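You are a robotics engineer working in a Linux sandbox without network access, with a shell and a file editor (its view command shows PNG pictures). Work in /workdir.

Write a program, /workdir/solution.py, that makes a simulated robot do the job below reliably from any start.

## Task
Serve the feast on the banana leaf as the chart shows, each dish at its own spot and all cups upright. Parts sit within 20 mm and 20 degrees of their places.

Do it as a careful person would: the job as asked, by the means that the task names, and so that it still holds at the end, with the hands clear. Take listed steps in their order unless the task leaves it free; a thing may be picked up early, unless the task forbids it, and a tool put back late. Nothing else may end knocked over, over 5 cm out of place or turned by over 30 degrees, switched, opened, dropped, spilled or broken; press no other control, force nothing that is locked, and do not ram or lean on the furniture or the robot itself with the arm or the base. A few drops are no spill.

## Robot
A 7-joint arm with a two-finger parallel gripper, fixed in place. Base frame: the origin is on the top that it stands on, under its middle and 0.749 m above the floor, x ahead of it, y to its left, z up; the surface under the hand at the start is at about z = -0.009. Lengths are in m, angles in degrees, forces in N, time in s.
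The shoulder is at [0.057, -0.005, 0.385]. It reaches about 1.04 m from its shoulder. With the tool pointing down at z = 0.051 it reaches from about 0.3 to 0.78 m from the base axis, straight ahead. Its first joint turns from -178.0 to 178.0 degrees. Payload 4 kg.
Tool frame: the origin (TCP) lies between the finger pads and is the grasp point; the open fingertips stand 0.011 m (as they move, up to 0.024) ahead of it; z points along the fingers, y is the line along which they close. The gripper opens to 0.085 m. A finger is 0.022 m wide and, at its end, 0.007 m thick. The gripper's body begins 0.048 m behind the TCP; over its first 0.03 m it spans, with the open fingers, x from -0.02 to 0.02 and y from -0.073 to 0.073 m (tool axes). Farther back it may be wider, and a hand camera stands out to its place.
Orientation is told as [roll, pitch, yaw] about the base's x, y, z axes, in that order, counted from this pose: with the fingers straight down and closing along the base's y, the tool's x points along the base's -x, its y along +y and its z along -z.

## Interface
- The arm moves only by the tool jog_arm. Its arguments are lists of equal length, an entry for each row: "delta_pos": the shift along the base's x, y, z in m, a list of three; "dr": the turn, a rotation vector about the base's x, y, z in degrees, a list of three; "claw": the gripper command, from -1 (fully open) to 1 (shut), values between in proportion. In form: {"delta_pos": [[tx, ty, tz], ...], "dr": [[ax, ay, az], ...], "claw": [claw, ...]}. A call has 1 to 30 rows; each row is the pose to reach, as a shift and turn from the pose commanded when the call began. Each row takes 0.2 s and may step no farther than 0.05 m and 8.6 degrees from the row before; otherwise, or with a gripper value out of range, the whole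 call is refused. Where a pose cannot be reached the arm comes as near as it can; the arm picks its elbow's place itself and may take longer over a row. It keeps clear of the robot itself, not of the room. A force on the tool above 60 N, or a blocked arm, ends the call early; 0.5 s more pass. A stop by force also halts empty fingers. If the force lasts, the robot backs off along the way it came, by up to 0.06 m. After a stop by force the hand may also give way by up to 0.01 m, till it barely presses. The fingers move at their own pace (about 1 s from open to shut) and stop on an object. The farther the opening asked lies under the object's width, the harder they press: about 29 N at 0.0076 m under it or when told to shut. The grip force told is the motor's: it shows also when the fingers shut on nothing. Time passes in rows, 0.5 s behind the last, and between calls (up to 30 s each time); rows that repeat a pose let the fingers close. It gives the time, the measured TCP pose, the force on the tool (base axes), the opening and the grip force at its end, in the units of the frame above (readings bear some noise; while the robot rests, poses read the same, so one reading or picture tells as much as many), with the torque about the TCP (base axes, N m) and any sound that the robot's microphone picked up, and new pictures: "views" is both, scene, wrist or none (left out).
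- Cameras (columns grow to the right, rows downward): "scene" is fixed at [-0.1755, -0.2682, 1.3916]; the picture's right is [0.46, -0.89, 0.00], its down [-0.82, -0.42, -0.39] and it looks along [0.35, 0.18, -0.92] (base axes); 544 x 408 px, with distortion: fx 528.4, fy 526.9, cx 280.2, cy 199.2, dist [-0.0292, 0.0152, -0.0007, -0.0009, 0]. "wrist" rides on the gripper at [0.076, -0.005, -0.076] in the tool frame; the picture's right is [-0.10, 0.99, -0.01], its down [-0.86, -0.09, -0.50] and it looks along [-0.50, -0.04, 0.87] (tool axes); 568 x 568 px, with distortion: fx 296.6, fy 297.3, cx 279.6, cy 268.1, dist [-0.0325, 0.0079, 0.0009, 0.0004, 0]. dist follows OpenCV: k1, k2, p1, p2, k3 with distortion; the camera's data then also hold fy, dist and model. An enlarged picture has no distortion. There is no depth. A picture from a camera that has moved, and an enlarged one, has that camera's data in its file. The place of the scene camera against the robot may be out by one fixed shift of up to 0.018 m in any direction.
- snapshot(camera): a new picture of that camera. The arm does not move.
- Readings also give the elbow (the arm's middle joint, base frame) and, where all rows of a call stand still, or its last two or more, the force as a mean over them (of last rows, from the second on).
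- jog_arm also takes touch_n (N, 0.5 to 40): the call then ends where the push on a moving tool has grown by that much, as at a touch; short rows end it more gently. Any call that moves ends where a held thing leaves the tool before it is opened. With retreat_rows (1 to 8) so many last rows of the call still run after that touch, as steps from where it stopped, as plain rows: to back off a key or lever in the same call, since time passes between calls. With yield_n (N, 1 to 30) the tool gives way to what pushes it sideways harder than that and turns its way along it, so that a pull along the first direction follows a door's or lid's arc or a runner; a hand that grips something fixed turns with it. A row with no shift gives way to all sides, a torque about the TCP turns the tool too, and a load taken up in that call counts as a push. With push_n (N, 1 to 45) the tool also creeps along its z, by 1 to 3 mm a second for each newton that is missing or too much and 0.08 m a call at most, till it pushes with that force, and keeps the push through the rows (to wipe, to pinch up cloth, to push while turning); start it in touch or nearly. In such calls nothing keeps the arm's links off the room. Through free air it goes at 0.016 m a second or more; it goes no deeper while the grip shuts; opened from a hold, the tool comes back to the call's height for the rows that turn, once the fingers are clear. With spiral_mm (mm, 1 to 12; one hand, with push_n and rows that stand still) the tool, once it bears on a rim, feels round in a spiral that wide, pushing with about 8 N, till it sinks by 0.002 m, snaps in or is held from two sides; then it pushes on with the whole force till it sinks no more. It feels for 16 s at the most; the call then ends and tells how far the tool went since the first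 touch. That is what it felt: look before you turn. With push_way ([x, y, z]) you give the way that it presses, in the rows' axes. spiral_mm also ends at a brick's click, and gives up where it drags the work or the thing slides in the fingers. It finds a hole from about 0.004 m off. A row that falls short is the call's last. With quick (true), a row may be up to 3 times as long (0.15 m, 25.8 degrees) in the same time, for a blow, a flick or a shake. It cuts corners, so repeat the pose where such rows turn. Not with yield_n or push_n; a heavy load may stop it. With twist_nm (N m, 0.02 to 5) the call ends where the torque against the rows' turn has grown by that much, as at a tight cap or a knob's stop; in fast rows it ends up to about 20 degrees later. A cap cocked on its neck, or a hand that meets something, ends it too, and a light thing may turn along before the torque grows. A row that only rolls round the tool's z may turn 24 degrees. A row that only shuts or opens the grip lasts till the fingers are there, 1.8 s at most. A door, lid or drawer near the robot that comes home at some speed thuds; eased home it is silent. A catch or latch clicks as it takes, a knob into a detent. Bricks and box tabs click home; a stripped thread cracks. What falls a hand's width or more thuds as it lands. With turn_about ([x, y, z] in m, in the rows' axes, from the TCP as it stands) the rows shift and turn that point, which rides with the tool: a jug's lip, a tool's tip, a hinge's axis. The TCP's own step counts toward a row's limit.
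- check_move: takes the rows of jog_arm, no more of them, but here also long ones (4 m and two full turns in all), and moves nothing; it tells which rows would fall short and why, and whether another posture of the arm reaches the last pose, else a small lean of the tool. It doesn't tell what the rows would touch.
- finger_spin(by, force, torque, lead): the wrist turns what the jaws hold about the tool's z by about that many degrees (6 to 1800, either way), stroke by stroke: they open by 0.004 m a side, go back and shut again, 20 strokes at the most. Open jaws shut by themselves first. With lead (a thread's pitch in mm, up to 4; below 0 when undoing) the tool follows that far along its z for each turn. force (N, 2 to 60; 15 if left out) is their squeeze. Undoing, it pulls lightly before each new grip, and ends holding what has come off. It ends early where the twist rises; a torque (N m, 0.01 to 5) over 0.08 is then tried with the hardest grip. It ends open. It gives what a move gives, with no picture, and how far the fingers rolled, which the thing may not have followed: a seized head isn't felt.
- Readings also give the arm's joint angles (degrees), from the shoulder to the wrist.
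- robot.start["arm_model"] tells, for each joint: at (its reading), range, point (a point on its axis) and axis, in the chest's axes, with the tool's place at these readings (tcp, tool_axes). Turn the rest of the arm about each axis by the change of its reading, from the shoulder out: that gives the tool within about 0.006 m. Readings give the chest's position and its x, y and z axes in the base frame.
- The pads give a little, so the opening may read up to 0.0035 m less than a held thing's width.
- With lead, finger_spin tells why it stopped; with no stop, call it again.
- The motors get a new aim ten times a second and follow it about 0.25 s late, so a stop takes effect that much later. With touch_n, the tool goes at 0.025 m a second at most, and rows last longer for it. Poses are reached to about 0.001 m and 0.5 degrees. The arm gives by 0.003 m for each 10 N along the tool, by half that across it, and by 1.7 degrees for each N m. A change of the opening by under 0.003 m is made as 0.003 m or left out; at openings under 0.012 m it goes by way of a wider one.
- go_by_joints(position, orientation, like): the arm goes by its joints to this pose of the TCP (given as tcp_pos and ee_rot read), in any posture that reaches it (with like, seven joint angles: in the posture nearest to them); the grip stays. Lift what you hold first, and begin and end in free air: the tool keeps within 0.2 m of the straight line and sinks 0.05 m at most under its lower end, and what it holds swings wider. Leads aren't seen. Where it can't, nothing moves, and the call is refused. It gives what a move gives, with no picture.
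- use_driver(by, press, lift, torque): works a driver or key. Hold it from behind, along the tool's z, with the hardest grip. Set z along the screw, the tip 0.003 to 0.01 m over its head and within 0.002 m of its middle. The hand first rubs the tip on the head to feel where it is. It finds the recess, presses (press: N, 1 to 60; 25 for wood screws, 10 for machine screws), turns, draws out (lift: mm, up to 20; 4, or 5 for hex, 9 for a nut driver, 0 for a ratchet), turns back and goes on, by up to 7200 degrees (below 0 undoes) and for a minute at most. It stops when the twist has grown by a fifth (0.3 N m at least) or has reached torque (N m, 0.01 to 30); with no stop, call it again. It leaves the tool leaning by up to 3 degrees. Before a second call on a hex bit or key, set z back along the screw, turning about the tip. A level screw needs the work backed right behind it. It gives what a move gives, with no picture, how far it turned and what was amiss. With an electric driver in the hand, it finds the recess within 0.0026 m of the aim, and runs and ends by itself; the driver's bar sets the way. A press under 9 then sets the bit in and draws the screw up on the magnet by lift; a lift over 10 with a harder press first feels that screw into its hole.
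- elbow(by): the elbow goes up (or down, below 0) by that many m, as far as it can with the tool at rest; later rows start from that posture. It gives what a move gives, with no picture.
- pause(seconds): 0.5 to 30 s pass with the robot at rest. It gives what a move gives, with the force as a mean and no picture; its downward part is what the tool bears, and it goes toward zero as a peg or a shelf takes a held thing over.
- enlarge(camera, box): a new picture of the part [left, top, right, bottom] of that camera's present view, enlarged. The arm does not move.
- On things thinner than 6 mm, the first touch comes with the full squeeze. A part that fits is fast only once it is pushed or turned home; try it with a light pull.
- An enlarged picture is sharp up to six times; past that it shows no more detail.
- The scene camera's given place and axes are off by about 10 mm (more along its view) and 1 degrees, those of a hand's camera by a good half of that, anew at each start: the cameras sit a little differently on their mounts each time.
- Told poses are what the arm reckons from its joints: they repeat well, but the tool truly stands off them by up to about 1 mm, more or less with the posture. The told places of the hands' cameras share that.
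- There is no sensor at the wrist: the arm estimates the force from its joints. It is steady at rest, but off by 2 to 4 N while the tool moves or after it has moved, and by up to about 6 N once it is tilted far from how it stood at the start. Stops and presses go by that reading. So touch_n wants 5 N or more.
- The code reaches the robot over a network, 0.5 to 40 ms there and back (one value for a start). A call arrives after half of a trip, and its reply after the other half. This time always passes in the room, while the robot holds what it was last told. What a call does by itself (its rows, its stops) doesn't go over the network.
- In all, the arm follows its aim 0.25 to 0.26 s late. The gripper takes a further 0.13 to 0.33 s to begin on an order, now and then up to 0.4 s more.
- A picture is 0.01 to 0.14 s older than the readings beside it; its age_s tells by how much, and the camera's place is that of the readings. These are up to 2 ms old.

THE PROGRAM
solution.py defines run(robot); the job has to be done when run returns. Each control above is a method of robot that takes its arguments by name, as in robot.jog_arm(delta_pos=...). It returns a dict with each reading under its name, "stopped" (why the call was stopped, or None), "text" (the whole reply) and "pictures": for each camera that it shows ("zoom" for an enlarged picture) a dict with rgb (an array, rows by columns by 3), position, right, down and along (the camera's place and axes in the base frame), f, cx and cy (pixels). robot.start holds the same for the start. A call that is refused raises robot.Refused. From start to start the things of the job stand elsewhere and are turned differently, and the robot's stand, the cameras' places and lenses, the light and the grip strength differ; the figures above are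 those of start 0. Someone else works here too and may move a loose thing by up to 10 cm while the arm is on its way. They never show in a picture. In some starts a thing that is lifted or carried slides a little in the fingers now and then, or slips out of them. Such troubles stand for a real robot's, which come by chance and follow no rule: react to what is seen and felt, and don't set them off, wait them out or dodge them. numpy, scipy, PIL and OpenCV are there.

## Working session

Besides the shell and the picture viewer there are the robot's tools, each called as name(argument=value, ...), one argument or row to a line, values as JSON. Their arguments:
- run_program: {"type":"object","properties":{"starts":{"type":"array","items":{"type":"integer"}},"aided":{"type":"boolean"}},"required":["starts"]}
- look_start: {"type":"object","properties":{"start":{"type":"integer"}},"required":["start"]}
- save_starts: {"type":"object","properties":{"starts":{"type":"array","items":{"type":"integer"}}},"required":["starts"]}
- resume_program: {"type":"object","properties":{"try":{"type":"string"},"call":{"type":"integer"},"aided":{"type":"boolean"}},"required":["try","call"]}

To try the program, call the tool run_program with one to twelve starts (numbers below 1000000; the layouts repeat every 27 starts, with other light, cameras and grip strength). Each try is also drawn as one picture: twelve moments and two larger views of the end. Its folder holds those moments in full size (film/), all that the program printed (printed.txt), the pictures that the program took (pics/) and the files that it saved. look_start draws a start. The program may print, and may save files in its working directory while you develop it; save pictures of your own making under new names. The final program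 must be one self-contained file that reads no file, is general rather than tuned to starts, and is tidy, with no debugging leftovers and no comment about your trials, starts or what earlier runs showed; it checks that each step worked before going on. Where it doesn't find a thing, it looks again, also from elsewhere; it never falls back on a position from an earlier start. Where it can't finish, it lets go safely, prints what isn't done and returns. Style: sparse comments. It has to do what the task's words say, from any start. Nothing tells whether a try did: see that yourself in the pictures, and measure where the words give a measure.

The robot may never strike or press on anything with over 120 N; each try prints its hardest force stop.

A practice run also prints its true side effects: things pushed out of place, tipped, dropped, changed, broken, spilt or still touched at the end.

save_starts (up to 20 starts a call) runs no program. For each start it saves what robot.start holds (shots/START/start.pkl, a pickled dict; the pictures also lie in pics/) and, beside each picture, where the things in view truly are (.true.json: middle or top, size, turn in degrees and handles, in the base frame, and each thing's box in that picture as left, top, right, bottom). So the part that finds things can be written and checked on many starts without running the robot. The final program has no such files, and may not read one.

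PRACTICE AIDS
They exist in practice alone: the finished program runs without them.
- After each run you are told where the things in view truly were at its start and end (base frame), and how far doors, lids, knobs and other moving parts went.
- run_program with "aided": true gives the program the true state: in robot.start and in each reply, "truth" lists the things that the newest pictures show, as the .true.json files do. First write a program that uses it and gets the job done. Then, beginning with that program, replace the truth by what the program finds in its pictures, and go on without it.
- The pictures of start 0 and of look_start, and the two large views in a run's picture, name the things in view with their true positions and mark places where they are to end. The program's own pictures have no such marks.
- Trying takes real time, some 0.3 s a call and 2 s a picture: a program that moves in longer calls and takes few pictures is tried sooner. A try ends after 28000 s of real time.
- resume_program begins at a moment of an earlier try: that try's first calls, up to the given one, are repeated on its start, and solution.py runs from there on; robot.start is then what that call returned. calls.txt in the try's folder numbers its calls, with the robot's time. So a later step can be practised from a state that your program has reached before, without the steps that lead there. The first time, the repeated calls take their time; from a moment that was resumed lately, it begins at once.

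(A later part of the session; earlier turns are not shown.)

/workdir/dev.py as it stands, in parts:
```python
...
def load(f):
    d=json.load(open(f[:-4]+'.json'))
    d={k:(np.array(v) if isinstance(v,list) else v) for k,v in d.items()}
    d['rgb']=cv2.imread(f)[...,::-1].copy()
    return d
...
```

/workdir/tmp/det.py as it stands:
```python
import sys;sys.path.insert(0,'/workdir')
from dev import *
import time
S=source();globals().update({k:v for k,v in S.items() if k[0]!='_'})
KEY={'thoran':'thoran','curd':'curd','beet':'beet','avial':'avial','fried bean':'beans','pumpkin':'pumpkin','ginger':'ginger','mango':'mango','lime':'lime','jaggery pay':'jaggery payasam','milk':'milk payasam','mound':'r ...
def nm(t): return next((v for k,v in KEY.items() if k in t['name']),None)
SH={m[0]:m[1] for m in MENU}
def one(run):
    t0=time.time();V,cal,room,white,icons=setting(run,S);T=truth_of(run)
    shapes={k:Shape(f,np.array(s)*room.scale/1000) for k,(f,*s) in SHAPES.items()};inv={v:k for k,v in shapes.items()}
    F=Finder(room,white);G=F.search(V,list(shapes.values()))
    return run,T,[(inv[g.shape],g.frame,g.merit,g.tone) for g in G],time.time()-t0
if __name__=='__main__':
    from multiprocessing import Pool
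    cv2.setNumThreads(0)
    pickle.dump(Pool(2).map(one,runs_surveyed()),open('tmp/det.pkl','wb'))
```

```bash
cd /workdir && cat src/60_travel.py src/65_plan.py src/99_dev.py build.sh
```

```text
# ---------------------------------------------------------------- getting about

class Pilot:
    """Takes the empty hand from place to place, clear of the room and of the robot itself."""

    def __init__(self, arm, room):
        self.arm, self.room = arm, room
        self.hull = hand_points(FULL_OPEN, 0.015)
        first = View(arm.reading, arm.calibration)
        camera = np.linalg.inv(arm.tool) @ first.frame
        self.eye = pos(camera)
        self.gaze = rot(camera) @ first.local_rays(first.middle * (1, 0.67))[0]
        self.focal = first.focal[0]

    def fixed_gap(self, points):
        return np.minimum(self.room.clearance(points), body_clearance(points))

    def hand_gap(self, ways):
        points = apply(ways, self.hull)
        return np.minimum(self.fixed_gap(points), points[..., 2] - self.room.level - TALLEST).min(-1)

    def closeness(self, ways):
        gaps = self.hand_gap(ways)
        return crowding(gaps.min(-1), gaps, 0.04)

    @staticmethod
    def perch(frames):
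        """Poses high over the given ones, where the arm is free to change its posture."""
        polar = to_polar(frames)
        polar[..., :3] = np.clip(polar[..., :3], (-1.6, 0.38, HIGH), (1.5, 0.45, 0.46))
        polar[..., 3:5] *= 0.5
        return from_polar(polar)

    def plan(self, goals, costs, tails, direct):
        """The cheapest way to a goal and on along its tail: cost, goal's index, way, posture to take first."""
        arm, kinematics = self.arm, self.arm.kinematics
        costs = costs + 0.1 * abs(to_polar(goals)[:, 5] - to_polar(arm.tool)[5])
        options = [(np.inf, None, None, None)]
        for lowest, tuck in ((0.0, 0.0), (0.15, 0.8), (HIGH, 0.5)) if direct else ():
            level = np.maximum(lowest, np.minimum(pos(goals)[:, 2], 0.2))
            first = at_height(arm.tool, np.maximum(level, pos(arm.tool)[2]))
            last = at_height(goals, np.maximum(level, pos(goals)[:, 2]))
            ways = joined(line(arm.tool, first), arc(first, last, tuck=tuck), line(last, goals))
            effort = self.closeness(ways) + lowest + kinematics.rehearse(arm.angles, joined(ways, tails), self.room)[0]
            best = np.argmin(costs + effort)
            options.append((costs[best] + effort[best], best, ways[best], None))
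            if options[-1][0] < costs.min() + 0.5:
                break
        else:
            perches = self.perch(goals)
            ways = arc(perches, goals)
            postures, real = kinematics.postures(perches)
            which = np.nonzero(real)[0]
            if len(which):
                effort = kinematics.rehearse(postures[real], joined(ways, tails)[which], self.room)[0]
                total = effort + 0.6 + (costs + self.closeness(ways))[which]
                best = np.argmin(total)
                options.append((total[best], which[best], ways[which[best]], postures[real][best]))
        return min(options, key=lambda option: option[0])

    def travel(self, goals, costs=0.0, tails=None, opening=None):
        """Go to the best goal from which its tail can be gone on; give its index, or None."""
        arm = self.arm
        for attempt in range(3):
            cost, index, way, posture = self.plan(goals, costs, goals[:, None] if tails is None else tails, not attempt)
            if not np.isfinite(cost):
                break
            note('travel', round(cost, 2), posture is not None, to_polar(goals[index]).round(2))  # DEV
            if posture is not None:
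                self.rise()
            if (posture is None or arm.take_posture(self.perch(goals[index]), posture)) and arm.follow(way, opening):
                return index
            note('TRAVEL STOPPED', arm.reading['stopped'])  # DEV
            costs = costs + 2 * (np.arange(len(goals)) == index)
        return None

    def rise(self):
        arm = self.arm
        lifted = at_height(arm.tool, max(pos(arm.tool)[2], 0.15))
        arm.follow(joined(line(arm.tool, lifted), arc(lifted, self.perch(lifted))))

    def look_at(self, target, distance, way=-Z, roll=0.0):
        """A picture of the target, taken as nearly along the given way as the arm allows."""
        outward = bearing(target - PIVOT)
        leans = np.array(list(product((0, -0.3, 0.3), (0, -0.3, 0.3, -0.6, 0.6), (0,))))
        rolls = np.radians((0, -50, 50, -100, 100, -150, 150))
        level = about(Z, outward + rolls) @ DOWN
        level = turn(-lean_to(level @ self.gaze)) @ level
        axes = (turn(lean_to(way) + leans @ about(Z, outward).T)[:, None] @ level).reshape(-1, 3, 3)
        goals = pose(target - axes @ (self.eye + distance * self.gaze), axes)
        costs = (3 * norm(leans)[:, None] + 0.4 * abs(rolls - roll)).ravel()
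        fit = (self.hand_gap(goals) > 0.02) & within_reach(goals) & (apply(goals, self.hull)[..., 2].min(1) > 0.09)
        keep = np.flatnonzero(fit)[np.argsort(costs[fit])[:24]]
        if not len(keep) or self.travel(goals[keep], costs[keep], opening=FULL_OPEN) is None:
            return None
        return self.arm.look()


def tightness(gap, wanted, least):
    return np.where(gap > least, 3 * np.maximum(0, 1 - gap / wanted), np.inf)


def crowding(gaps, along, ample):
    """A cost for gaps that are narrower than those at the two ends of a way must be."""
    wanted = np.clip(along[..., [0, -1]].min(-1), 0.004, ample)
    return tightness(gaps, wanted, 0.4 * wanted)


def within_reach(frames):
    span = norm(pos(backed(frames, 0.31)) - PIVOT - 0.385 * Z)
    return (span > 0.252) & (span < 0.728)


# ---------------------------------------------------------------- planning a dish's way

TILTS = np.radians((0, 15, -15, 30, -30, 45, -45, -55, -65, 70, 90, -90, 110, -110, 125, -125, 140, -140))
PICK_PLAY, PLACE_PLAY, TIGHT_PLAY = 0.012, 0.007, 0.005
STRIDE, LANES = 0.018, 0.012 * np.arange(-11, 12)


def hold_on(shape, tilts):
    """The tool's poses against a carrier: a frame that looks down through the middle of the dish."""
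    waist = shape.half[2] * (0.65 if shape.form == 'dome' else 1)
    slope = np.clip(abs(tilts), 1e-6, 1)
    depth = waist - 0.0035
    inset = np.clip((depth - 0.005 * np.cos(slope)) / np.sin(slope), 0.004, 0.011)
    bite = np.minimum((depth - inset * np.sin(slope)) / np.cos(slope), 0.01)
    contact = np.c_[np.sign(tilts) * (0.011 - inset), 0 * bite, tip_ahead(shape.width) - bite]
    return pose((shape.half[2] - waist) * Z, about(Y, -tilts)) @ pose(-contact)


def dish_gap(frames, points, bodies):
    """How near the points that ride with each frame come to the bodies."""
    placed = apply(frames.astype(np.float32), points.astype(np.float32))
    gaps = np.ones(placed.shape[:-1], np.float32)
    low = placed[..., 2] < max((pos(frame)[2] + shape.half[2] for shape, frame in bodies), default=0) + 0.02
    near = placed[low]
    for shape, frame in bodies if len(near) else ():
        if norm(pos(frame) - np.clip(pos(frame), near.min(0), near.max(0))) < shape.radius + 0.03:
            gaps[low] = np.minimum(gaps[low], shape.distance(frame.astype(np.float32), near))
    return gaps.min(-1)


class Station:
    """The grips by which the hand can come to a dish in a given pose, and leave with it."""

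    def __init__(self, pilot, shape, frame, play):
        self.shape, self.frame = shape, frame
        self.opening = min(shape.width + play * (1 + shape.is_cup * is_lying(frame)), FULL_OPEN)
        self.hand = hand_points(self.opening, 0.005)
        self.hull = hand_points(self.opening, 0.012)
        self.load = shape.points[::1 if shape.is_cup else 5] @ DOWN
        step = min(shape.period, np.pi) or np.pi / 12
        self.spin, self.tilt = np.array(list(product(np.arange(0, 6.28, step), TILTS))).T
        self.carrier = frame @ pose(0 * Z, about(Z, self.spin) @ DOWN)
        self.tool = self.carrier @ hold_on(shape, self.tilt)
        slope = np.arccos(np.clip(-self.tool[:, 2, 2], -1, 1))
        self.cost = np.where(slope < shape.flattest, 0.5 * slope + 1.2 * slope ** 2, np.inf)
        self.cost += 4 * is_lying(frame) * abs(self.tool[:, 2, 1])
        self.mind_ground(pilot.room)
        self.up = np.tile(Z, (len(slope), 1))
        self.rise = pilot.room.level + TALLEST + 0.02 - apply(self.tool, self.hull)[..., 2].min(1)
        self.mind_room(pilot)
        self.mind_arm(pilot)

    @property
    def usable(self):
        return np.flatnonzero(np.isfinite(self.cost))

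    def hover(self, k):
        return shifted(self.tool[k], self.up[k] * self.rise[k, None])

    def lane(self, k):
        """Poses of the tool and of the carrier on the way up."""
        lift = np.array([0, 0.12, 0.28, 0.5, 0.75, 1])[:, None] * (self.up[k] * self.rise[k, None])[:, None]
        return shifted(self.tool[k, None], lift), shifted(self.carrier[k, None], lift)

    def mind_ground(self, room):
        """Take the dish higher up where the board is in the fingers' way."""
        k = self.usable
        lifts = np.arange(0, min(self.shape.half[2] + (-0.002 if self.shape.rim is None else 0.003), 0.011), 0.0015)
        points, slack = apply(self.tool[k], self.hand), 0.05 * np.minimum(self.hand[:, 2], 0)
        low = (points[..., 2] < room.level + 0.02).any(0) | (slack == 0)
        costs = np.array([tightness((room.ground_clearance(points[:, low] + lift * Z) + slack[low]).min(1), 0.0025, 0.001)
                          + 150 * lift for lift in lifts])
        if self.frame[2, 2] > (0.6 if self.shape.form == 'cube' else -0.9):
            costs[1:, self.tilt[k] != 0] = np.inf
        self.cost[k] += costs.min(0)
        self.tool[k] = shifted(self.tool[k], lifts[costs.argmin(0), None] * Z)
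        self.hold = np.linalg.inv(self.carrier) @ self.tool

    def mind_room(self, pilot):
        """Choose how steeply each grip leaves: from under the robot's plate it has to back out."""
        k = self.usable
        lean = self.tool[k, :3, 2] / self.tool[k, 2:3, 2] - Z
        slants, costs = np.array([0, 1, 2]), []
        for slant in slants:
            self.up[k] = Z + slant * lean
            tools, carriers = self.lane(k)
            gap = np.minimum(pilot.fixed_gap(apply(tools, self.hull)).min((1, 2)),
                             body_clearance(apply(carriers[:, 1:], self.load)).min((1, 2)))
            costs.append(tightness(gap, 0.016, 0.003) + 0.2 * slant)
        self.up[k] = Z + slants[np.argmin(costs, 0), None] * lean
        self.cost[k] += np.min(costs, 0)

    def mind_arm(self, pilot):
        self.cost[~within_reach(self.tool)] = np.inf
        k = self.usable
        if len(k):
            postures, real = pilot.arm.kinematics.postures(self.hover(k))
            effort = np.full(real.shape, np.inf)
            ways = self.lane(k)[0][np.nonzero(real)[0]][:, [5, 3, 0]]
            effort[real] = pilot.arm.kinematics.rehearse(postures[real], ways, pilot.room)[0]
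            self.cost[k] += effort.min(1)

    def gaps(self, bodies, k):
        """How near the hand comes to the bodies with these grips, or the dish on a slanting way."""
        gaps = dish_gap(self.tool[k], self.hand, bodies)
        slanting = norm(self.up[k, :2]) > 0.01
        if slanting.any():
            tools, carriers = self.lane(k[slanting])
            load = dish_gap(carriers, self.load, bodies)
            gaps[slanting] = np.minimum(dish_gap(tools, self.hand, bodies),
                                        load + np.maximum(0, 0.006 - load[:, :1])).min(1)
        return gaps

    def costs(self, bodies):
        costs, k = self.cost.copy(), self.usable
        costs[k] += narrowness(self.gaps(bodies, k))
        return costs


def narrowness(gaps):
    return tightness(gaps, 0.006, 0.001) + 0.1 * tightness(gaps, 0.02, 0)


class Spots:
    """The stations at the dishes' places on the leaf, and how served dishes hinder them."""

    def __init__(self, pilot, dishes):
        self.dishes = dishes
        self.stations = {dish: Station(pilot, dish.shape, dish.goal, PLACE_PLAY) for dish in dishes}
        self.costs = [np.array([station.costs([(other.shape, other.goal)] * (other is not dish)) for other in dishes])
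                      for dish, station in self.stations.items()]

    def hardship(self, served):
        """The cost of the hardest spot, if the dishes other than these follow in the best order."""
        present = np.ones(len(self.dishes), bool)
        left = {k for k, dish in enumerate(self.dishes) if dish not in served}
        worst = 0.0
        while left:
            cost, last = min((self.costs[k][present].max(0).min(), k) for k in left)
            worst = max(worst, cost)
            left.remove(last)
            present[last] = False
        return worst


@dataclass
class Route:
    """One way to take a dish from one station to another: a grip at each, and the way between."""
    source: Station
    take: int
    target: Station
    give: int
    way: np.ndarray

    @property
    def end(self):
        return self.target.carrier[self.give] @ self.source.hold[self.take]


def pairings(source, target, bodies):
    """Pairs of grips that hold the dish alike, with their costs: good ones first, but varied."""
    costs = source.costs(bodies)[:, None] + target.costs(bodies)
    costs += 0.08 * abs(to_polar(source.carrier)[:, 5:] - to_polar(target.carrier)[:, 5])
    costs[source.tilt[:, None] != target.tilt] = np.inf
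    if source.shape.form == 'spindle':
        costs[source.spin[:, None] != target.spin] = np.inf
    rank, pairs = costs.copy(), []
    while len(pairs) < 60 and np.isfinite(rank).any():
        i, j = np.unravel_index(rank.argmin(), rank.shape)
        pairs.append((i, j, costs[i, j]))
        rank[i] += 0.15
        rank[:, j] += 0.15
        rank[i, j] = np.inf
    return pairs


def thread(costs):
    """The cheapest lane for each row of a table of costs, starting and ending in the middle one."""
    swerve = abs(LANES[:, None] - LANES)
    length = np.where(swerve < 1.5 * STRIDE, STRIDE + 0.4 * swerve ** 2 / STRIDE, np.inf)
    track, choices = [len(LANES) // 2], []
    total = np.where(LANES == 0, 0, np.inf)
    for row in costs[:0:-1]:
        options = total + length * row
        total = options.min(1)
        choices.append(options.argmin(1))
    for choice in choices[::-1]:
        track.append(choice[track[-1]])
    return np.arange(len(track)), track


def carry(pilot, source, i, target, j, bodies, caution):
    """The cost and the way from over one station to over the other: low, and round the dishes rather than over."""
    room, best = pilot.room, (np.inf, None)
    lead = pose(0 * Z, rot(source.hold[i])) if is_lying(source.frame) else np.eye(4)
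    for height in (0.02, 0.05, 0.075, 0.13):
        if best[0] < 10 * height:
            break
        first, last = (shifted(end.carrier[k], end.up[k] * (room.level + height - pos(end.frame)[2]
                                                            + end.shape.under(rot(end.frame))))
                       for end, k in ((source, i), (target, j)))
        direct = joined(first[None], arc(first @ lead, last @ lead, STRIDE) @ lead.T)
        carriers = shifted(direct[:, None], np.outer(LANES, unit(np.cross(Z, pos(last) - pos(first)))))
        tools = carriers @ source.hold[i]
        points = np.concatenate([apply(tools, source.hull), apply(carriers, source.load)], -2, dtype=np.float32)
        fixed = pilot.fixed_gap(points).min(-1)
        loose = np.min([dish_gap(tools, source.hull, bodies), dish_gap(carriers, source.load, bodies),
                        points[..., 2].min(-1) - room.level], 0)
        costs = (crowding(fixed, fixed[:, len(LANES) // 2], 0.025) + tightness(loose, 0.016, 0.008)
                 + np.where(within_reach(tools), 0, np.inf))
        beside = np.min([shape.distance(frame, pos(at_height(carriers, pos(frame)[2]))) for shape, frame in bodies], 0)
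        risk = (np.clip(0.5 + (source.shape.radius - beside) / 0.02, 0, 1)
                + np.clip(room.off_board(pos(carriers)) / 0.06 + 0.3, 0, 1))
        track = thread(1 + 10 * np.minimum(costs, 1000) + caution * risk)
        cost = 10 * height + costs[track].max() + 0.005 * caution * risk[track].sum()
        best = min(best, (cost, tools[track]), key=lambda option: option[0])
    return best


def set_out(pilot, source, target, bodies):
    """Plan the whole way of a dish and bring the hand over it; give the route, or None."""
    pairs = pairings(source, target, bodies)
    for batch, caution in ((pairs[:6], 8), (pairs[:24], 0), (pairs[24:], 0)):
        routes, costs, tails = [], [], []
        for i, j, cost in batch:
            effort, way = carry(pilot, source, i, target, j, bodies, caution)
            route = Route(source, i, target, j, way)
            if np.isfinite(effort) and dish_gap(route.end, target.hand, bodies) > 0.001:
                routes.append(route)
                costs.append(cost + effort)
                tails.append(joined(line(source.hover(i), source.tool[i]), line(source.tool[i], way[0]), way,
                                    line(way[-1], target.tool[j]), line(target.tool[j], target.hover(j))))
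        if routes:
            steps = np.arange(max(map(len, tails)))
            chosen = pilot.travel(source.hover([route.take for route in routes]), np.array(costs),
                                  np.array([tail.take(steps, 0, mode='clip') for tail in tails]), source.opening)
            if chosen is not None:
                note('route', round(costs[chosen], 2), 'best', round(pairs[0][2], 2), 'tilt', round(np.degrees(source.tilt[routes[chosen].take])), 'z', pos(routes[chosen].way)[:, 2].max().round(3), 'gaps', source.gaps(bodies, np.array([routes[chosen].take])), target.gaps(bodies, np.array([routes[chosen].give])))  # DEV
                return routes[chosen]
    return None




_run = run
LIMIT = 900
PEEK = False
class Enough(BaseException): pass
def run(robot):
    import pickle, time
    log = [('start', {}, robot.start)]
    class Spy:
        start, Refused = robot.start, robot.Refused
        def __getattr__(self, name):
            def call(**kw):
                if len(log) > LIMIT: raise Enough()
                try:
                    r = getattr(robot, name)(**kw)
                except robot.Refused as e:
                    log.append((name, kw, {'refused': str(e)})); raise
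                log.append((name, kw, r))
                return r
            return call
    import builtins
    out = open('dev.txt', 'w')
    t0 = time.time()
    def note(*a):
        out.write('[%d %.0fs] ' % (len(log) - 1, time.time() - t0) + ' '.join(map(str, a)) + '\n'); out.flush()
    globals()['note'] = note
    def keep(scout, name='first'):
        room = scout.room
        pickle.dump(dict(call=len(log) - 1, cal=scout.arm.calibration.values, white=scout.finder.white, chart=vars(room.chart),
                         room={k: v for k, v in vars(room).items() if k != 'chart'},
                         dishes=[(d.name, d.goal, d.frame, d.lost) for d in scout.dishes]), open(name + '.pkl', 'wb'))
    globals()['keep'] = keep
    np.set_printoptions(precision=4, suppress=True, linewidth=200)
    try:
        _run(Spy())
    except Enough:
        print('DEV call limit')
    finally:
        note('end cpu', time.process_time())
        for _, _, r in log:
            for p in r.get('pictures', {}).values():
                p.pop('rgb', None)
        pickle.dump(log, open('log.pkl', 'wb'))
#!/bin/bash
# build.sh [final]
cd /workdir
if [ "$1" = final ]; then cat src/[0-8]*.py | grep -v '# DEV' > solution.py; else cat src/[0-8]*.py $EXTRA src/99_dev.py > solution.py; fi
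python3 -m py_compile solution.py && wc -l solution.py
```

```bash
cd /workdir && cat > tmp/a33.py <<'E'
import pickle,glob,numpy as np
for d in sorted(glob.glob('runs/033_*')):
    out=pickle.load(open(d+'/x.pkl','rb'))
    print(d,len(out))
    for n in sorted({o[0] for o in out}):
        rows=sorted([o for o in out if o[0]==n],key=lambda o:o[1])
        print(' dish',n)
        print('  '+' '.join(f"{o[1]:.1f}/{o[2][0][0]:+.1f}:{o[2][1][1]:.1f},{o[2][4][1]:.1f}{'S' if o[2][1][2] else ''}{'^' if o[3]>15 else '_'}{'s' if o[5] else ''}" for o in rows))
E
python3 tmp/a33.py
```

```text
runs/033_start218 60
 dish 11
  2.3/-0.0:0.1,0.1_s 2.3/+0.4:0.1,0.0_s 2.5/-0.2:0.7,0.9^ 2.5/-0.2:0.1,0.0_s 2.5/+0.2:0.0,0.0_ 2.6/-0.1:0.6,1.0^ 2.6/+0.3:0.1,0.0_ 2.6/-0.6:1.0,0.9^ 2.7/+0.0:0.0,0.0_s 2.8/+0.5:0.0,0.0_s 2.8/+0.5:0.1,0.1_s 2.8/+0.5:0.1,0.0_ 3.0/-0.2:1.0,1.1^ 3.1/+0.4:0.0,0.1_s 3.2/+0.5:0.0,0.1_s 3.2/+0.0:1.2,0.7^ 3.3/-0.2:0.8,0.7^s 3.4/+0.7:0.0,0.1_s 3.4/+0.7:0.7,0.4^ 3.4/-0.1:1.6,0.7^ 3.5/+0.3:0.8,0.5^ 3.6/-0.3:1.6,0.1_s 3.7/+0.5:1.3,0.0_ 3.8/-0.1:1.4,1.0_s 4.2/-0.1:1.9,1.2^s 4.3/-0.4:2.0,1.6^s 4.5/+0.5:1.2,1.2^s 4.5/+0.6:2.3,1.5^ 4.5/-0.2:2.6,2.1^ 4.9/+0.2:2.7,1.7^s
 dish 12
  2.3/-0.0:0.1,0.1_s 2.4/+0.1:0.1,0.2_ 2.4/+0.1:0.0,0.1_s 2.5/+0.2:0.0,0.0_s 2.6/-0.1:0.5,0.1_ 2.7/+0.4:0.0,0.0_s 2.8/+0.5:0.0,0.0_ 2.8/+0.5:0.0,0.1_s 2.8/-0.4:0.0,0.0_s 2.9/+0.5:0.0,0.1_s 2.9/+0.6:0.0,0.0_s 3.1/-0.1:0.2,0.1_s 3.3/-0.2:0.0,0.1_ 3.4/-0.1:2.5,0.9^ 3.4/-0.1:0.0,0.1_s 3.5/+0.2:0.1,0.0_s 3.5/-0.1:0.0,0.0_s 3.5/-0.0:0.1,0.0_s 3.5/+0.3:0.1,0.0_s 3.5/+0.0:0.1,0.1_s 3.5/+0.0:1.2,1.0^ 3.7/+0.2:0.1,0.1_ 3.8/-0.1:1.3,1.0^s 3.8/+0.3:0.0,0.0_ 4.0/+0.5:0.1,0.1_ 4.4/+0.1:0.1,0.0_s 4.5/+0.6:1.6,0.1_s 4.5/+0.2:0.0,0.0_ 4.9/+0.6:0.1,0.0_ 4.9/+0.6:0.0,0.2_s
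runs/033_start222 60
 dish 11
  2.3/+0.1:0.2,0.2_s 2.3/+0.6:0.1,0.0_s 2.4/+0.2:0.1,0.1_ 2.4/+0.2:0.0,0.0_s 2.5/-0.1:0.1,0.1_s 2.5/+0.3:0.9,0.0_s 2.6/-0.3:0.3,0.0_s 2.6/+0.0:0.1,0.1_s 2.6/+0.1:0.0,0.2_s 2.6/-0.2:1.8,1.2^s 2.8/-0.5:0.0,0.1_s 2.8/-0.5:2.0,0.8^ 2.9/-0.4:1.7,0.6^ 3.0/-0.3:1.6,0.9^ 3.1/+0.3:0.0,0.1_s 3.2/+0.3:1.9,0.8^ 3.2/+0.3:1.4,0.8^ 3.4/-0.3:2.1,0.9^ 3.4/+0.1:0.6,0.8^s 3.5/-0.2:3.0,1.2^ 3.6/+0.3:1.5,1.5^s 3.6/+0.3:0.5,0.0_s 3.7/+0.4:1.2,0.9^s 3.8/+0.6:1.7,0.6^ 4.0/+0.3:1.1,0.0_s 4.2/+0.5:2.6,1.2^ 4.2/+0.5:2.9,1.4^ 4.4/+0.3:2.8,1.9^ 4.4/-0.1:1.3,1.4^s 4.7/-0.2:3.5,2.5_s
 dish 12
  2.3/-0.3:2.4,2.0^ 2.4/-0.2:1.7,1.6_s 2.5/-0.1:1.2,0.5_s 2.5/-0.4:3.3,2.3^ 2.5/+0.4:0.8,1.0^s 2.6/+0.4:1.5,0.7^s 2.7/+0.5:1.2,0.6^s 2.7/+0.5:2.6,0.8^ 2.8/-0.0:2.8,1.7_s 3.0/+0.1:3.5,2.2^ 3.0/-0.3:1.7,0.4^ 3.0/-0.3:3.6,2.4^ 3.1/+0.2:2.5,2.4^ 3.3/-0.0:3.4,1.9_s 3.3/+0.0:3.1,1.8_s 3.4/-0.3:3.9,3.0^ 3.4/-0.3:3.5,2.2_s 3.5/-0.2:2.0,2.2S_ 3.6/-0.0:3.2,2.2^ 3.7/-0.4:1.4,1.3S_ 3.9/+0.2:7.0,6.2_s 3.9/-0.1:2.0,1.9S_ 4.0/-0.1:2.8,2.6S_s 4.3/-0.2:1.4,1.8S_s 4.3/-0.2:2.1,2.1S_s 4.3/+0.2:1.0,2.7S_s 4.5/-0.0:2.3,2.4_s 4.7/+0.6:0.0,2.4S_s 5.1/-0.2:1.5,2.0S_s 5.1/-0.2:2.4,2.5S_s
runs/033_start223 30
 dish 11
  2.3/+0.3:0.0,0.0_ 2.3/-0.1:0.7,0.3^ 2.4/-0.0:0.1,0.0_s 2.4/+0.9:0.0,0.0_s 2.4/+0.4:0.2,0.1_s 2.5/+0.1:1.1,0.8^ 2.6/+0.2:1.5,0.7^ 2.7/+0.7:0.0,0.1_ 2.7/-0.2:0.9,0.6^s 2.8/+0.4:0.2,0.1_s 2.9/-0.0:0.0,0.0_s 2.9/+0.0:1.1,1.2^s 3.1/+0.2:0.2,0.1_s 3.1/+0.2:2.6,0.8^ 3.1/+0.2:1.0,1.0^s 3.2/+0.0:0.8,0.7^s 3.4/+0.2:1.0,0.5^s 3.4/-0.2:2.5,1.0_s 3.5/-0.1:4.1,2.1_ 3.8/+0.6:1.0,0.1_s 4.0/-0.1:3.7,1.4_s 4.1/-0.0:3.2,2.0_s 4.1/-0.3:4.6,2.4_s 4.4/+0.3:3.4,1.6_s 4.5/-0.2:6.8,4.8_ 4.5/-0.2:6.8,4.3_ 4.7/+0.3:15.4,5.7^ 4.9/-0.4:5.6,3.8_s 4.9/+0.5:13.8,13.6^ 5.0/+0.3:6.3,5.1_
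runs/033_start230 60
 dish 11
  2.2/-0.3:1.1,0.6^ 2.5/-0.1:2.1,0.9^ 2.5/-0.0:0.1,0.1_s 2.7/+0.5:1.2,1.0^ 2.8/+0.3:0.0,0.0_s 2.8/+0.7:0.1,0.1_ 2.8/+0.3:0.9,0.3^ 2.9/+0.4:0.7,1.1^ 3.0/+0.4:0.8,0.9^ 3.0/+0.5:0.1,0.1_s 3.1/-0.3:0.5,1.0^s 3.1/-0.2:3.4,0.8^ 3.1/+0.6:0.1,0.0_s 3.2/+0.3:2.6,1.5^ 3.4/+0.4:0.0,0.1_s 3.4/+0.1:2.6,0.8^s 3.5/+0.1:4.0,0.4^ 3.5/+0.6:3.3,0.0_ 3.6/+0.3:0.3,0.1_s 3.7/-0.5:4.1,0.5_s 3.7/+0.8:1.4,1.0^s 3.8/+0.0:5.4,0.5_ 3.9/+0.2:3.2,1.0_s 4.1/-0.5:6.5,1.7_s 4.2/+0.5:5.8,1.0_ 4.2/+0.1:8.4,2.0_ 4.3/-0.4:1.6,1.3S_ 4.5/+0.3:3.5,1.5_s 4.9/-0.1:1.6,1.7S_s 5.1/+0.1:2.3,2.3S_s
 dish 12
  2.3/+0.7:0.1,0.0_ 2.6/+0.5:0.2,0.1_ 2.7/+0.1:0.0,0.1_s 2.7/+0.6:0.0,0.0_ 2.7/+0.2:4.7,1.0_ 2.8/+0.3:0.1,0.0_s 2.9/+0.4:0.0,0.1_s 3.0/+0.4:0.0,0.0_s 3.0/+0.5:0.0,0.1_s 3.1/+0.2:2.0,0.9^ 3.1/+0.6:0.0,0.1_s 3.1/+0.2:4.1,0.1_ 3.1/-0.2:5.4,1.4_ 3.2/-0.2:0.4,0.0_s 3.2/-0.1:1.7,1.4S_ 3.5/+0.2:0.0,0.0_ 3.5/-0.2:2.5,0.9_s 3.5/-0.2:3.9,1.0^ 3.8/+0.1:3.1,1.1^ 3.9/-0.2:2.2,0.0_s 3.9/-0.2:4.3,1.7_ 4.3/+0.1:4.0,0.9_ 4.3/+0.6:0.8,0.5_s 4.4/-0.3:4.4,1.3_ 4.5/-0.2:0.8,1.0S^ 4.5/-0.2:5.5,1.2_ 4.5/-0.1:6.1,1.5_ 4.6/-0.4:1.9,1.9S^ 4.9/-0.2:2.4,1.6S_ 5.2/+0.1:2.7,0.9_s
```

```bash
cd /workdir && cat > tmp/a33.py <<'E'
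import pickle,glob,numpy as np
for d in sorted(glob.glob('runs/033_*')):
    out=pickle.load(open(d+'/x.pkl','rb'))
    print(d,len(out))
    for n in sorted({o[0] for o in out}):
        rows=sorted([o for o in out if o[0]==n and o[2][1][1]>0.4],key=lambda o:o[2][2][1])
        print(' dish',n)
        print('  '+' | '.join(f"{o[2][2][1]:.1f},{o[2][4][1]:.1f}{'S' if o[2][1][2] else ''} L{o[3]+1000*o[5]+o[6]:.0f} t{o[4]:.0f} fz{o[2][2][3]-o[2][0][3]:.0f}" for o in rows))
E
python3 tmp/a33.py; cat gs.py
```

```text
runs/033_start218 60
 dish 11
  0.6,0.7 L20 t0 fz1 | 0.6,0.9 L20 t1 fz2 | 0.6,0.5 L20 t0 fz3 | 0.7,0.4 L19 t0 fz2 | 0.9,1.0 L20 t0 fz2 | 0.9,0.7 L19 t0 fz2 | 0.9,1.1 L20 t0 fz3 | 1.0,0.1 L4 t0 fz2 | 1.1,0.0 L1 t0 fz1 | 1.1,1.7 L20 t1 fz4 | 1.1,1.6 L20 t0 fz2 | 1.2,0.9 L19 t0 fz2 | 1.3,1.2 L20 t1 fz4 | 1.5,0.7 L19 t0 fz5 | 1.6,1.0 L18 t0 fz4 | 2.1,1.5 L20 t0 fz4 | 2.2,2.1 L20 t0 fz2 | 2.7,1.2 L19 t0 fz2
 dish 12
  0.5,0.1 L1 t0 fz0 | 0.6,1.0 L20 t0 fz2 | 1.1,1.0 L20 t0 fz3 | 1.4,0.9 L20 t0 fz3 | 15.8,0.1 L4 t0 fz2
runs/033_start222 60
 dish 11
  0.1,0.0 L4 t0 fz-1 | 0.4,0.0 L4 t0 fz0 | 0.8,1.2 L20 t0 fz2 | 0.8,0.8 L20 t0 fz2 | 0.9,0.8 L20 t1 fz1 | 1.1,0.9 L21 t0 fz4 | 1.1,0.6 L20 t0 fz2 | 1.2,0.9 L20 t0 fz2 | 1.3,0.8 L21 t0 fz2 | 1.3,0.0 L4 t0 fz2 | 1.5,0.9 L20 t1 fz3 | 1.6,1.4 L20 t0 fz2 | 1.6,1.5 L20 t0 fz2 | 1.6,0.6 L20 t1 fz1 | 1.7,0.8 L20 t0 fz2 | 1.7,1.2 L20 t0 fz2 | 1.7,1.2 L21 t1 fz2 | 1.9,1.9 L19 t1 fz5 | 2.1,2.5 L19 t1 fz4 | 2.5,1.4 L21 t0 fz3
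 dish 12
  0.2,1.0 L20 t1 fz1 | 0.9,0.7 L21 t1 fz2 | 1.1,1.8S L20 t0 fz1 | 1.2,0.8 L19 t0 fz0 | 1.2,1.9S L20 t0 fz0 | 1.3,0.5 L19 t0 fz2 | 1.4,1.3S L19 t0 fz0 | 1.5,2.6S L20 t0 fz0 | 1.6,0.6 L20 t0 fz2 | 1.7,1.8 L19 t0 fz3 | 1.8,1.6 L19 t0 fz2 | 1.8,2.1S L20 t0 fz-1 | 1.8,0.4 L19 t0 fz1 | 1.9,2.4 L19 t0 fz4 | 2.0,2.2S L24 t0 fz-0 | 2.0,2.0 L19 t0 fz3 | 2.1,2.0S L20 t0 fz2 | 2.2,2.3 L19 t0 fz4 | 2.2,2.4 L20 t0 fz4 | 2.3,1.7 L20 t0 fz2 | 2.5,1.9 L19 t1 fz3 | 2.7,2.7S L19 t0 fz0 | 2.7,2.2 L19 t0 fz5 | 2.8,2.5S L20 t0 fz0 | 2.8,2.2 L19 t0 fz4 | 2.9,2.2 L19 t0 fz4 | 3.0,2.4 L19 t0 fz4 | 3.5,3.0 L19 t0 fz4 | 7.2,6.2 L17 t0 fz7
runs/033_start223 30
 dish 11
  0.1,0.6 L21 t1 fz2 | 0.6,1.0 L21 t1 fz1 | 1.0,0.5 L20 t1 fz-1 | 1.1,0.3 L21 t1 fz4 | 1.2,0.7 L22 t1 fz4 | 1.2,0.7 L21 t1 fz3 | 1.4,0.8 L21 t0 fz2 | 1.4,1.2 L21 t0 fz2 | 1.5,0.8 L19 t0 fz4 | 1.7,0.1 L7 t0 fz-0 | 2.4,1.0 L20 t0 fz4 | 2.9,1.6 L18 t0 fz7 | 3.0,2.0 L19 t0 fz4 | 3.8,1.4 L19 t0 fz5 | 3.8,2.1 L18 t1 fz6 | 4.5,3.8 L17 t0 fz9 | 5.3,2.4 L18 t0 fz6 | 6.0,4.3 L17 t0 fz8 | 6.2,4.8 L16 t0 fz7 | 6.3,5.1 L16 t1 fz8 | 7.7,5.7 L26 t0 fz3 | 13.6,13.6 L23 t1 fz0
runs/033_start230 60
 dish 11
  0.3,1.1 L20 t0 fz1 | 0.6,1.0 L20 t1 fz2 | 0.7,0.3 L20 t0 fz2 | 0.7,1.0 L20 t0 fz2 | 0.8,1.0 L20 t0 fz4 | 0.9,0.6 L20 t1 fz3 | 1.0,1.3S L21 t1 fz-1 | 1.3,0.9 L20 t0 fz1 | 1.5,1.7S L20 t0 fz0 | 1.8,2.3S L20 t0 fz1 | 1.9,0.8 L20 t0 fz4 | 2.0,0.9 L19 t0 fz5 | 2.1,1.5 L18 t0 fz3 | 2.9,0.0 L2 t0 fz4 | 3.4,0.8 L17 t1 fz6 | 3.5,1.0 L18 t0 fz5 | 3.6,0.4 L18 t0 fz7 | 3.8,0.5 L17 t0 fz6 | 4.6,1.5 L18 t1 fz7 | 5.4,1.0 L16 t0 fz11 | 5.5,0.5 L17 t0 fz8 | 6.0,1.7 L16 t0 fz10 | 8.0,2.0 L16 t0 fz11
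 dish 12
  0.5,0.5 L19 t0 fz4 | 1.1,1.0S L22 t1 fz2 | 1.4,1.4S L21 t0 fz-1 | 1.5,1.6S L22 t0 fz0 | 1.9,1.9S L21 t0 fz0 | 2.0,0.9 L19 t1 fz5 | 2.2,0.9 L19 t0 fz5 | 2.3,0.0 L6 t0 fz4 | 2.8,1.1 L18 t1 fz5 | 3.2,0.1 L3 t0 fz5 | 3.5,1.0 L18 t0 fz8 | 4.2,1.0 L17 t1 fz8 | 4.6,1.7 L18 t0 fz8 | 4.6,0.9 L18 t0 fz9 | 5.0,1.4 L17 t0 fz8 | 5.1,1.2 L15 t0 fz11 | 5.1,1.3 L16 t0 fz8 | 5.5,0.9 L17 t1 fz9 | 6.3,1.5 L16 t0 fz9
import pickle,glob,re,sys,numpy as np
from collections import defaultdict
R=defaultdict(list)
for run in sorted(r for p in sys.argv[1:] for r in glob.glob('runs/%s_*'%p)):
    L=pickle.load(open(run+'/log.pkl','rb'));txt=open(run+'/dev.txt').read()
    for m in re.finditer(r'\[(\d+) \d+s\] held ([a-z ]+) (0\.\d+)',txt):
        k,name,w=m.groups();k=int(k);j=k
        tries=re.findall(r'--- (?:serve|park\?) [a-z ]+ (\w+)',txt[:m.start()])[-1]
        while len(L[j][1].get('claw',[]))==1: j-=1
        ask=(1-L[j+1][1]['claw'][-1])/2*85
        R[name].append((round(L[j+2][2]['gripper_width']*1000-ask,1),L[j+2][2]['gripper_force'],run[-3:]+('' if tries=='0' else '*')))
for n in ('rice','pappadam','banana','fritter'):
    print(n,' '.join('%s/%.0f:%s'%x for x in sorted(R[n])))
```

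```bash
cd /workdir && ./build.sh && cat tmp/s1.py tmp/w.py tmp/x7.py dv.sh; ./dv.sh runs/030_start225 0 2000 'SLIP|---|recover|stray|resurvey|FAILED|DROP|no route' | cut -c1-110 | head -150
```

```text
2025 solution.py
from w import *
import re
KEY={'thoran':'thoran','curd':'curd','beet':'beet','avial':'avial','beans':'fried bean','pumpkin':'pumpkin','ginger':'ginger','mango':'mango','lime':'lime','jaggery payasam':'jaggery pay','milk payasam':'milk','rice':'mound','pappadam':'papp','fritter':'fritter','chunk':'chunk','banana':'small banana'}
def state(run,a,b,name,p):
    """dishes placed by the truth (or by the log), the named one lost"""
    run,room,D,F,views=resume(run);L=log_of(run);txt=open(run+'/dev.txt').read()
    T=[t for _,_,r in L[a:b+1] for t in r.get('truth') or []];used=[]
    held=[n for k,n in re.findall(r'\[(\d+) \d+s\] held ([a-z ]+) 0',txt) if int(k)<a]
    me=[d for d in D if d.name==name][-1]
    for d in D:
        if d is me: d.lost=True;d.frame=None;continue
        c=[t for t in T if KEY[d.name] in t['name'] and norm(np.subtract(t['centre'],p))>0.003 and all(norm(np.subtract(t['centre'],u))>0.01 for u in used)]
        if c and c[0]['tilt']<5: d.frame=pose(c[0]['centre'],about(Z,np.radians(c[0]['yaw'])));used.append(c[0]['centre'])
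        elif d.name in held: d.frame=d.goal
        if d.name in held: held.remove(d.name)
    return F,me,views(a,b)
CASES=[('029_start219',240,250,'pumpkin',[0.461,0.058,0.035],67),('029_start219',251,258,'pumpkin',[0.461,0.058,0.035],67),('029_start219',334,343,'rice',[0.319,-0.064,0.035],102),
('029_start219',436,447,'pumpkin',[0.386,-0.261,0.025],180),('029_start222',249,258,'curd',[0.567,0.01,0.048],0),('029_start222',445,455,'pappadam',[0.318,-0.287,0.031],57),
('029_start222',700,711,'curd',[0.46,-0.167,0.028],68),('029_start235',331,341,'jaggery payasam',[0.581,0.119,0.028],89),('027_start231',290,299,'jaggery payasam',[0.2094,0.507,0.0273],89),
('028_start217',0,44,'milk payasam',[0.115,-0.164,0.019],89),('028_start217',45,54,'milk payasam',[0.115,-0.164,0.019],89),('026_start225',0,40,'?',[0.418,-0.55,0.022],89),('026_start225',42,51,'?',[0.418,-0.55,0.022],89),('026_start240',0,40,'?',[0.062,0.501,0.013],89),('026_start240',41,49,'?',[0.062,0.501,0.013],89)]
def go(c):
    run,a,b,name,p,tilt=c
    if name=='?':
        t=next(t for _,_,r in log_of(glob.glob('/workdir/runs/'+run)[0])[a:b] for t in r.get('truth') or [] if norm(np.subtract(t['centre'],p))<0.004);name='milk payasam' if 'milk' in t['name'] else 'jaggery payasam';tilt=t['tilt']
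    F,d,V=state(run,a,b,name,p);t0=time.time();R=F.strays(d,V);o=[]
    for s in R:
        if all(norm(pos(s.frame)-pos(q.frame))>0.01 or s.frame[:3,2]@q.frame[:3,2]<0.9 for q in o): o.append(s)
    return '%s %d %s T%d V%d %.0fs '%(run[-3:],a,name[:5],tilt,len(V),time.time()-t0)+' | '.join('e%.0f t%.0f a%.0f m%.2f l%.2f'%(1000*norm(pos(s.frame)-p),np.degrees(np.arccos(s.frame[2,2])),np.degrees(bearing(s.frame[:3,2])),s.merit,d.likeness(s)) for s in o[:3])
if __name__=='__main__':
    from multiprocessing import Pool
    cv2.setNumThreads(0)
    for l in Pool(2).imap(go,[CASES[int(k)] for k in sys.argv[1:]] or CASES): print(l,flush=True)
from det import *
def resume(run,name='first'):
    run=sorted(glob.glob('/workdir/runs/'+run+'*'))[-1]
    E=pickle.load(open(run+'/%s.pkl'%name,'rb'));room=Room();vars(room).update(E['room']);room.chart=Chart.__new__(Chart);vars(room.chart).update(E['chart'])
    shapes={k:Shape(f,p/1000,np.multiply(s,room.scale/1000)) for k,(f,p,*s) in SHAPES.items()}
    D=[Dish(n,shapes[m[1]],m[3],g,f,l) for m,(n,g,f,l) in zip(MENU,E['dishes'])]
    return run,room,D,Finder(room,E['white'],D),lambda a,b:views_of(run,S,E['cal'],b,a)[0]
def crop(v,p,rad,size,polys=()):
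    c=v.project(p);r=max(3,int(rad*v.focal[0]/((p-v.eye)@v.frame[:3,2])))
    im=cv2.resize(cv2.getRectSubPix(v.rgb,(2*r,2*r),tuple(map(float,c))),(size,size),interpolation=cv2.INTER_CUBIC)[...,::-1].copy()
    for P in polys: cv2.polylines(im,[cv2.convexHull(((v.project(P)-c)*size/2/r+size/2-0.5).round().astype(np.int32))],True,(0,255,0))
    return im


# stress test: lets go of some dishes in mid-carry, mostly over other dishes
_transfer, _along, _carry = Waiter.transfer, Waiter.carry_along, carry
STRESS = dict(done=set(), rng=None, P=0.3)
def carry(pilot, source, i, target, j, bodies, caution):
    return _carry(pilot, source, i, target, j, bodies, 0)
def transfer(self, dish, route):
    if STRESS['rng'] is None: STRESS['rng'] = np.random.default_rng(int(abs(self.room.level) * 1e9))
    STRESS['now'] = None
    if dish not in STRESS['done'] and STRESS['rng'].random() < STRESS['P']: STRESS['now'] = dish, route
    STRESS['done'].add(dish)
    _transfer(self, dish, route)
def along(self, shape, way):
    if not STRESS.get('now'): return _along(self, shape, way)
    (dish, route), STRESS['now'], arm = STRESS['now'], None, self.arm
    c = pos(route.way @ np.linalg.inv(route.source.hold[route.take]))
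    g = np.min([s.distance(f, c * (1, 1, 0) + pos(f) * Z) for s, f in self.bodies(dish)], 0)
    p = 0.02 + (g < 0.7 * shape.half[1])
    k = STRESS['rng'].choice(len(c), p=p / p.sum())
    asked = arm.asked
    arm.follow(way[:len(way) - len(c) + k + 1])
    arm.grip(shape.width + 0.02); arm.grip(shape.width + 0.02)
    arm.move(shifted(arm.tool, 0.03 * Z))
    note('DROP', dish.name, round(g[k], 3), c[k])
    return False
Waiter.transfer, Waiter.carry_along = transfer, along
#!/bin/bash
# dv.sh RUN a b [pattern]: condensed dev notes
awk -F'[][ ]' -v a=$2 -v b=$3 '$2>=a && $2<=b' /workdir/runs/$1/dev.txt | grep -v "travel\|feel F\|\] route \|--- park?\|stray.* -0\.[0-9]*$\|stray.* 0\.[012][0-9]*$" | grep "${4:-.}" | sed 's/ [0-9]*s\]/]/; s/  */ /g' | cut -c1-120awk: fatal: cannot open file `/workdir/runs/runs/030_start225/dev.txt' for reading: No such file or directory
```

```bash
cd /workdir && ./dv.sh 030_start225 0 2000 'SLIP|---|recover|stray|resurvey|FAILED|DROP|no route' >/dev/null; ./dv.sh 030_start225 0 2000 | grep -E 'SLIP|---|recover|stray|resurvey|FAILED|DROP|parked' | cut -c1-70 | awk '{printf "%s; ", $0} END {print ""}' | cut -c1-7000
```

```text
[40] stray milk payasam [ 0.4193 -0.5483 0.0204] [ 0.07 -0.99 -0.12] 0; [51] stray milk payasam [0.1097 0.1737 0.0176] [-0.09 1. -0.01] -1.0; [51] --- serve beans 0 [ 0.2576 -0.2307 0.0274]; [61] DROP beans 0.076 [ 0.2576 -0.2307 0.0474]; [66] SLIPPED beans None [ 0.2577 -0.2306 0.0878]; [69] recover beans 0.27; [73] --- serve beans 1 [ 0.2588 -0.2311 0.0274]; [84] --- serve fritter 0 [0.4046 0.0691 0.0264]; [105] --- serve fritter 1 [0.4057 0.0693 0.0264]; [117] --- serve jaggery payasam 0 [0.3059 0.1309 0.0408]; [128] --- serve banana 0 [ 0.4435 -0.2475 0.0257]; [138] DROP banana 0.047 [ 0.4491 -0.159 0.0757];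 [143] SLIPPED banana None [ 0.4446 -0.1585 0.1213]; [146] recover banana 0.27; [150] recover banana 0.4; [156] stray banana [ 0.4508 -0.1328 0.0266] [-0. 0.03 1. ] 0.62; [165] --- serve banana 1 [ 0.4493 -0.1358 0.0257]; [177] recover banana 0.27; [184] recover banana 0.4; [191] stray banana [0.2908 0.1132 0.0251] [-0.07 -0.14 0.99] 0.63; [202] stray banana [0.2784 0.1042 0.0241] [-0.09 -0.07 0.99] 0.43; [202] stray banana [0.3034 0.1327 0.0246] [-0. -0. 1.] 0.4; [202] --- serve mango 0 [ 0.4566 -0.3567 0.0223]; [215] --- serve curd 0 [0.2153 0.1864 0.0254]; [226] --- serve avial 0 [0.2942 0.2018 0.0254]; [239] --- serve banana 2 [0.2939 0.1221 0.0228]; [250] --- serve thoran 0 [0.3497 0.2891 0.0254]; [264] --- serve beet 0 [ 0.5664 -0.3323 0.0254]; [275] DROP beet -0.015 [ 0.4608 -0.2168 0.0774]; [280] SLIPPED beet None [ 0.4615 -0.2166 0.1179]; [283] recover beet 0.27; [288] recover beet 0.4; [294] stray beet [ 0.4597 -0.2161 0.0613] [0.03 0.07 1. ] 0.94; [303] recover avial 0.27; [307] recover avial 0.4; [313] stray avial [ 0.4168 -0.5389 0.0215] [-0.02 -1. 0.04] 0.45; [324] stray avial [ 0.6286 -0.2555 0.0443] [-0.05 1. 0.05] 0.38; [332] --- serve beet 1 [ 0.4619 -0.2158 0.0573]; [345] recover avial 0.27; [350] --- serve ginger 0 [ 0.3089 -0.3112 0.0223]; [362] --- serve lime 0 [0.1362 0.3365 0.0223]; [373] DROP lime -0.007 [0.3076 0.1188 0.0743]; [378] SLIPPED lime None [0.3082 0.1189 0.118 ]; [381] recover lime 0.27; [386] recover lime 0.4; [393] stray lime [0.386 0.1637 0.0292] [ 0.89 -0.45 0.04] 0.58; [404] --- serve lime 1 [0.3883 0.1617 0.0323]; [404] --- serve chunk 0 [0.2015 0.2975 0.0192]; [415] --- serve lime 1 [0.3883 0.1617 0.0323]; [415] --- serve pumpkin 0 [0.4088 0.2001 0.0254]; [425] DROP pumpkin 0.016 [ 0.4095 -0.1867 0.1024]; [430] SLIPPED pumpkin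 None [ 0.4092 -0.1861 0.1431]; [433] recover avial 0.27; [437] recover pumpkin 0.27; [441] recover pumpkin 0.4; [447] stray pumpkin [ 0.2978 -0.1801 0.0368] [-0.89 -0.23 0.38] 0.78; [456] --- serve avial 1 [ 0.4648 -0.237 0.0274]; [468] --- serve pumpkin 1 [ 0.2976 -0.1804 0.0375]; [483] --- serve lime 1 [0.3883 0.1617 0.0323]; [483] --- serve chunk 0 [ 0.5306 -0.4489 0.0192]; [487] recover milk payasam 0.27; [492] recover milk payasam 0.4; [498] stray milk payasam [ 0.4186 -0.5514 0.02 ] [-0.07 1. -0.03] 0.56; [506] stray milk payasam [ 0.438 -0.5566 0.0266] [ 0.13 -0.91 0.4 ] 0.; [506] --- serve lime 1 [0.3883 0.1617 0.0323]; [506] --- serve chunk 1 [ 0.5307 -0.4498 0.0192]; [519] recover lime 0.27; [524] recover lime 0.4; [530] stray lime [0.3945 0.1682 0.0303] [ 0.48 -0.15 -0.86] 0.55; [539] --- serve lime 1 [0.3907 0.1693 0.0273]; [539] --- serve rice 0 [ 0.3407 -0.4446 0.029 ]; [552] --- serve lime 1 [0.3907 0.1693 0.0273]; [552] --- serve rice 0 [0.2742 0.2669 0.029 ]; [564] --- serve lime 1 [0.3907 0.1693 0.0273]; [564] --- serve pappadam 0 [ 0.2207 -0.5199 0.0089]; [576] --- serve lime 1 [0.3907 0.1693 0.0273]; [576] --- serve milk payasam 0 [ 0.4184 -0.55 0.024 ]; [589] parked at [0.3477 0.251 0.0289] [0.0679 0.9977 0. ]; [589] --- serve lime 2 [0.3477 0.251 0.0289]; [591] recover lime 0.27; [595] recover lime 0.4; [601] stray lime [0.3473 0.249 0.0248] [-0.19 -0.37 -0.91] 0.49; [610] --- serve milk payasam 0 [ 0.4184 -0.55 0.024 ]; [610] --- serve lime 3 [0.3466 0.2472 0.0296]; [623] parked at [ 0.387 -0.408 0.0341] [ 0.994 -0.1094 0. ]; [623] --- serve milk payasam 1 [ 0.388 -0.4084 0.0341]; [634] --- serve lime 3 [0.3466 0.2472 0.0296]; [634] --- make room lime mango; [647] parked at [0.4474 0.3195 0.0223] [0. 0. 1.]; [647] --- serve lime 6 [0.3466 0.2472 0.0296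]; [647] --- make room lime chunk; [659] parked at [ 0.3373 -0.3519 0.0192] [0. 0. 1.]; [659] --- serve lime 6 [0.3466 0.2472 0.0296]; [659] --- make room lime ginger; [671] parked at [0.2531 0.3034 0.0223] [0. 0. 1.]; [671] --- serve lime 6 [0.3463 0.2482 0.0296]; [671] --- make room lime curd; [682] parked at [ 0.4444 -0.3731 0.0254] [0. 0. 1.]; [682] --- serve lime 6 [0.3463 0.2482 0.0296]; [682] --- serve mango 2 [0.4477 0.3189 0.0223]; [694] recover lime 0.27; [699] recover lime 0.4; [705] stray lime [0.2911 0.1244 0.0312] [ 0.66 -0.37 0.65] 0.53; [715] stray lime [0.347 0.2484 0.0267] [-0.28 -0.42 -0.86] 0.39; [715] recover banana 0.27; [720] recover banana 0.4; [727] stray banana [0.2803 0.109 0.0237] [-0.14 -0.03 0.99] 0.64; [736] --- serve curd 2 [ 0.4446 -0.3731 0.0254]; [747] --- serve ginger 2 [0.254 0.3033 0.0223]; [759] --- serve banana 3 [0.2849 0.1079 0.0257]; [759] --- serve chunk 3 [ 0.3386 -0.3512 0.0192]; [771] --- serve banana 3 [0.2849 0.1079 0.0257]; [771] --- serve lime 6 [0.3471 0.2511 0.0273]; [783] recover lime 0.27; [788] recover lime 0.4; [794] stray lime [0.3709 0.0372 0.0222] [ 0.01 -0.02 -1. ] 0.93; [805] --- serve banana 3 [0.2849 0.1079 0.0257]; [805] --- serve lime 7 [0.3714 0.0373 0.0221]; [816] parked at [0.2879 0.2461 0.0237] [0. 0. 1.]; [816] --- serve banana 4 [0.2879 0.2461 0.0237]; [829] --- serve lime 7 [0.3714 0.0373 0.0221]; [829] --- make room lime mango; [840] parked at [0.3477 0.251 0.0223] [0. 0. 1.]; [840] --- serve lime 10 [0.3714 0.0373 0.0221]; [840] --- make room lime chunk; [851] parked at [0.4474 0.3195 0.0192] [0. 0. 1.]; [851] --- serve lime 10 [0.3704 0.0385 0.0221]; [851] --- make room lime ginger; [863] parked at [ 0.3373 -0.3519 0.0223] [0. 0. 1.]; [863] --- serve lime 10 [0.3704 0.0385 0.0221]; [863] --- make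 room lime curd; [874] parked at [0.2531 0.3034 0.0254] [0. 0. 1.]; [874] --- serve lime 10 [0.3711 0.0373 0.0221]; [874] --- serve mango 4 [0.3482 0.2514 0.0223]; [886] --- serve curd 4 [0.253 0.303 0.0254]; [898] --- serve ginger 4 [ 0.3372 -0.3517 0.0223]; 
```

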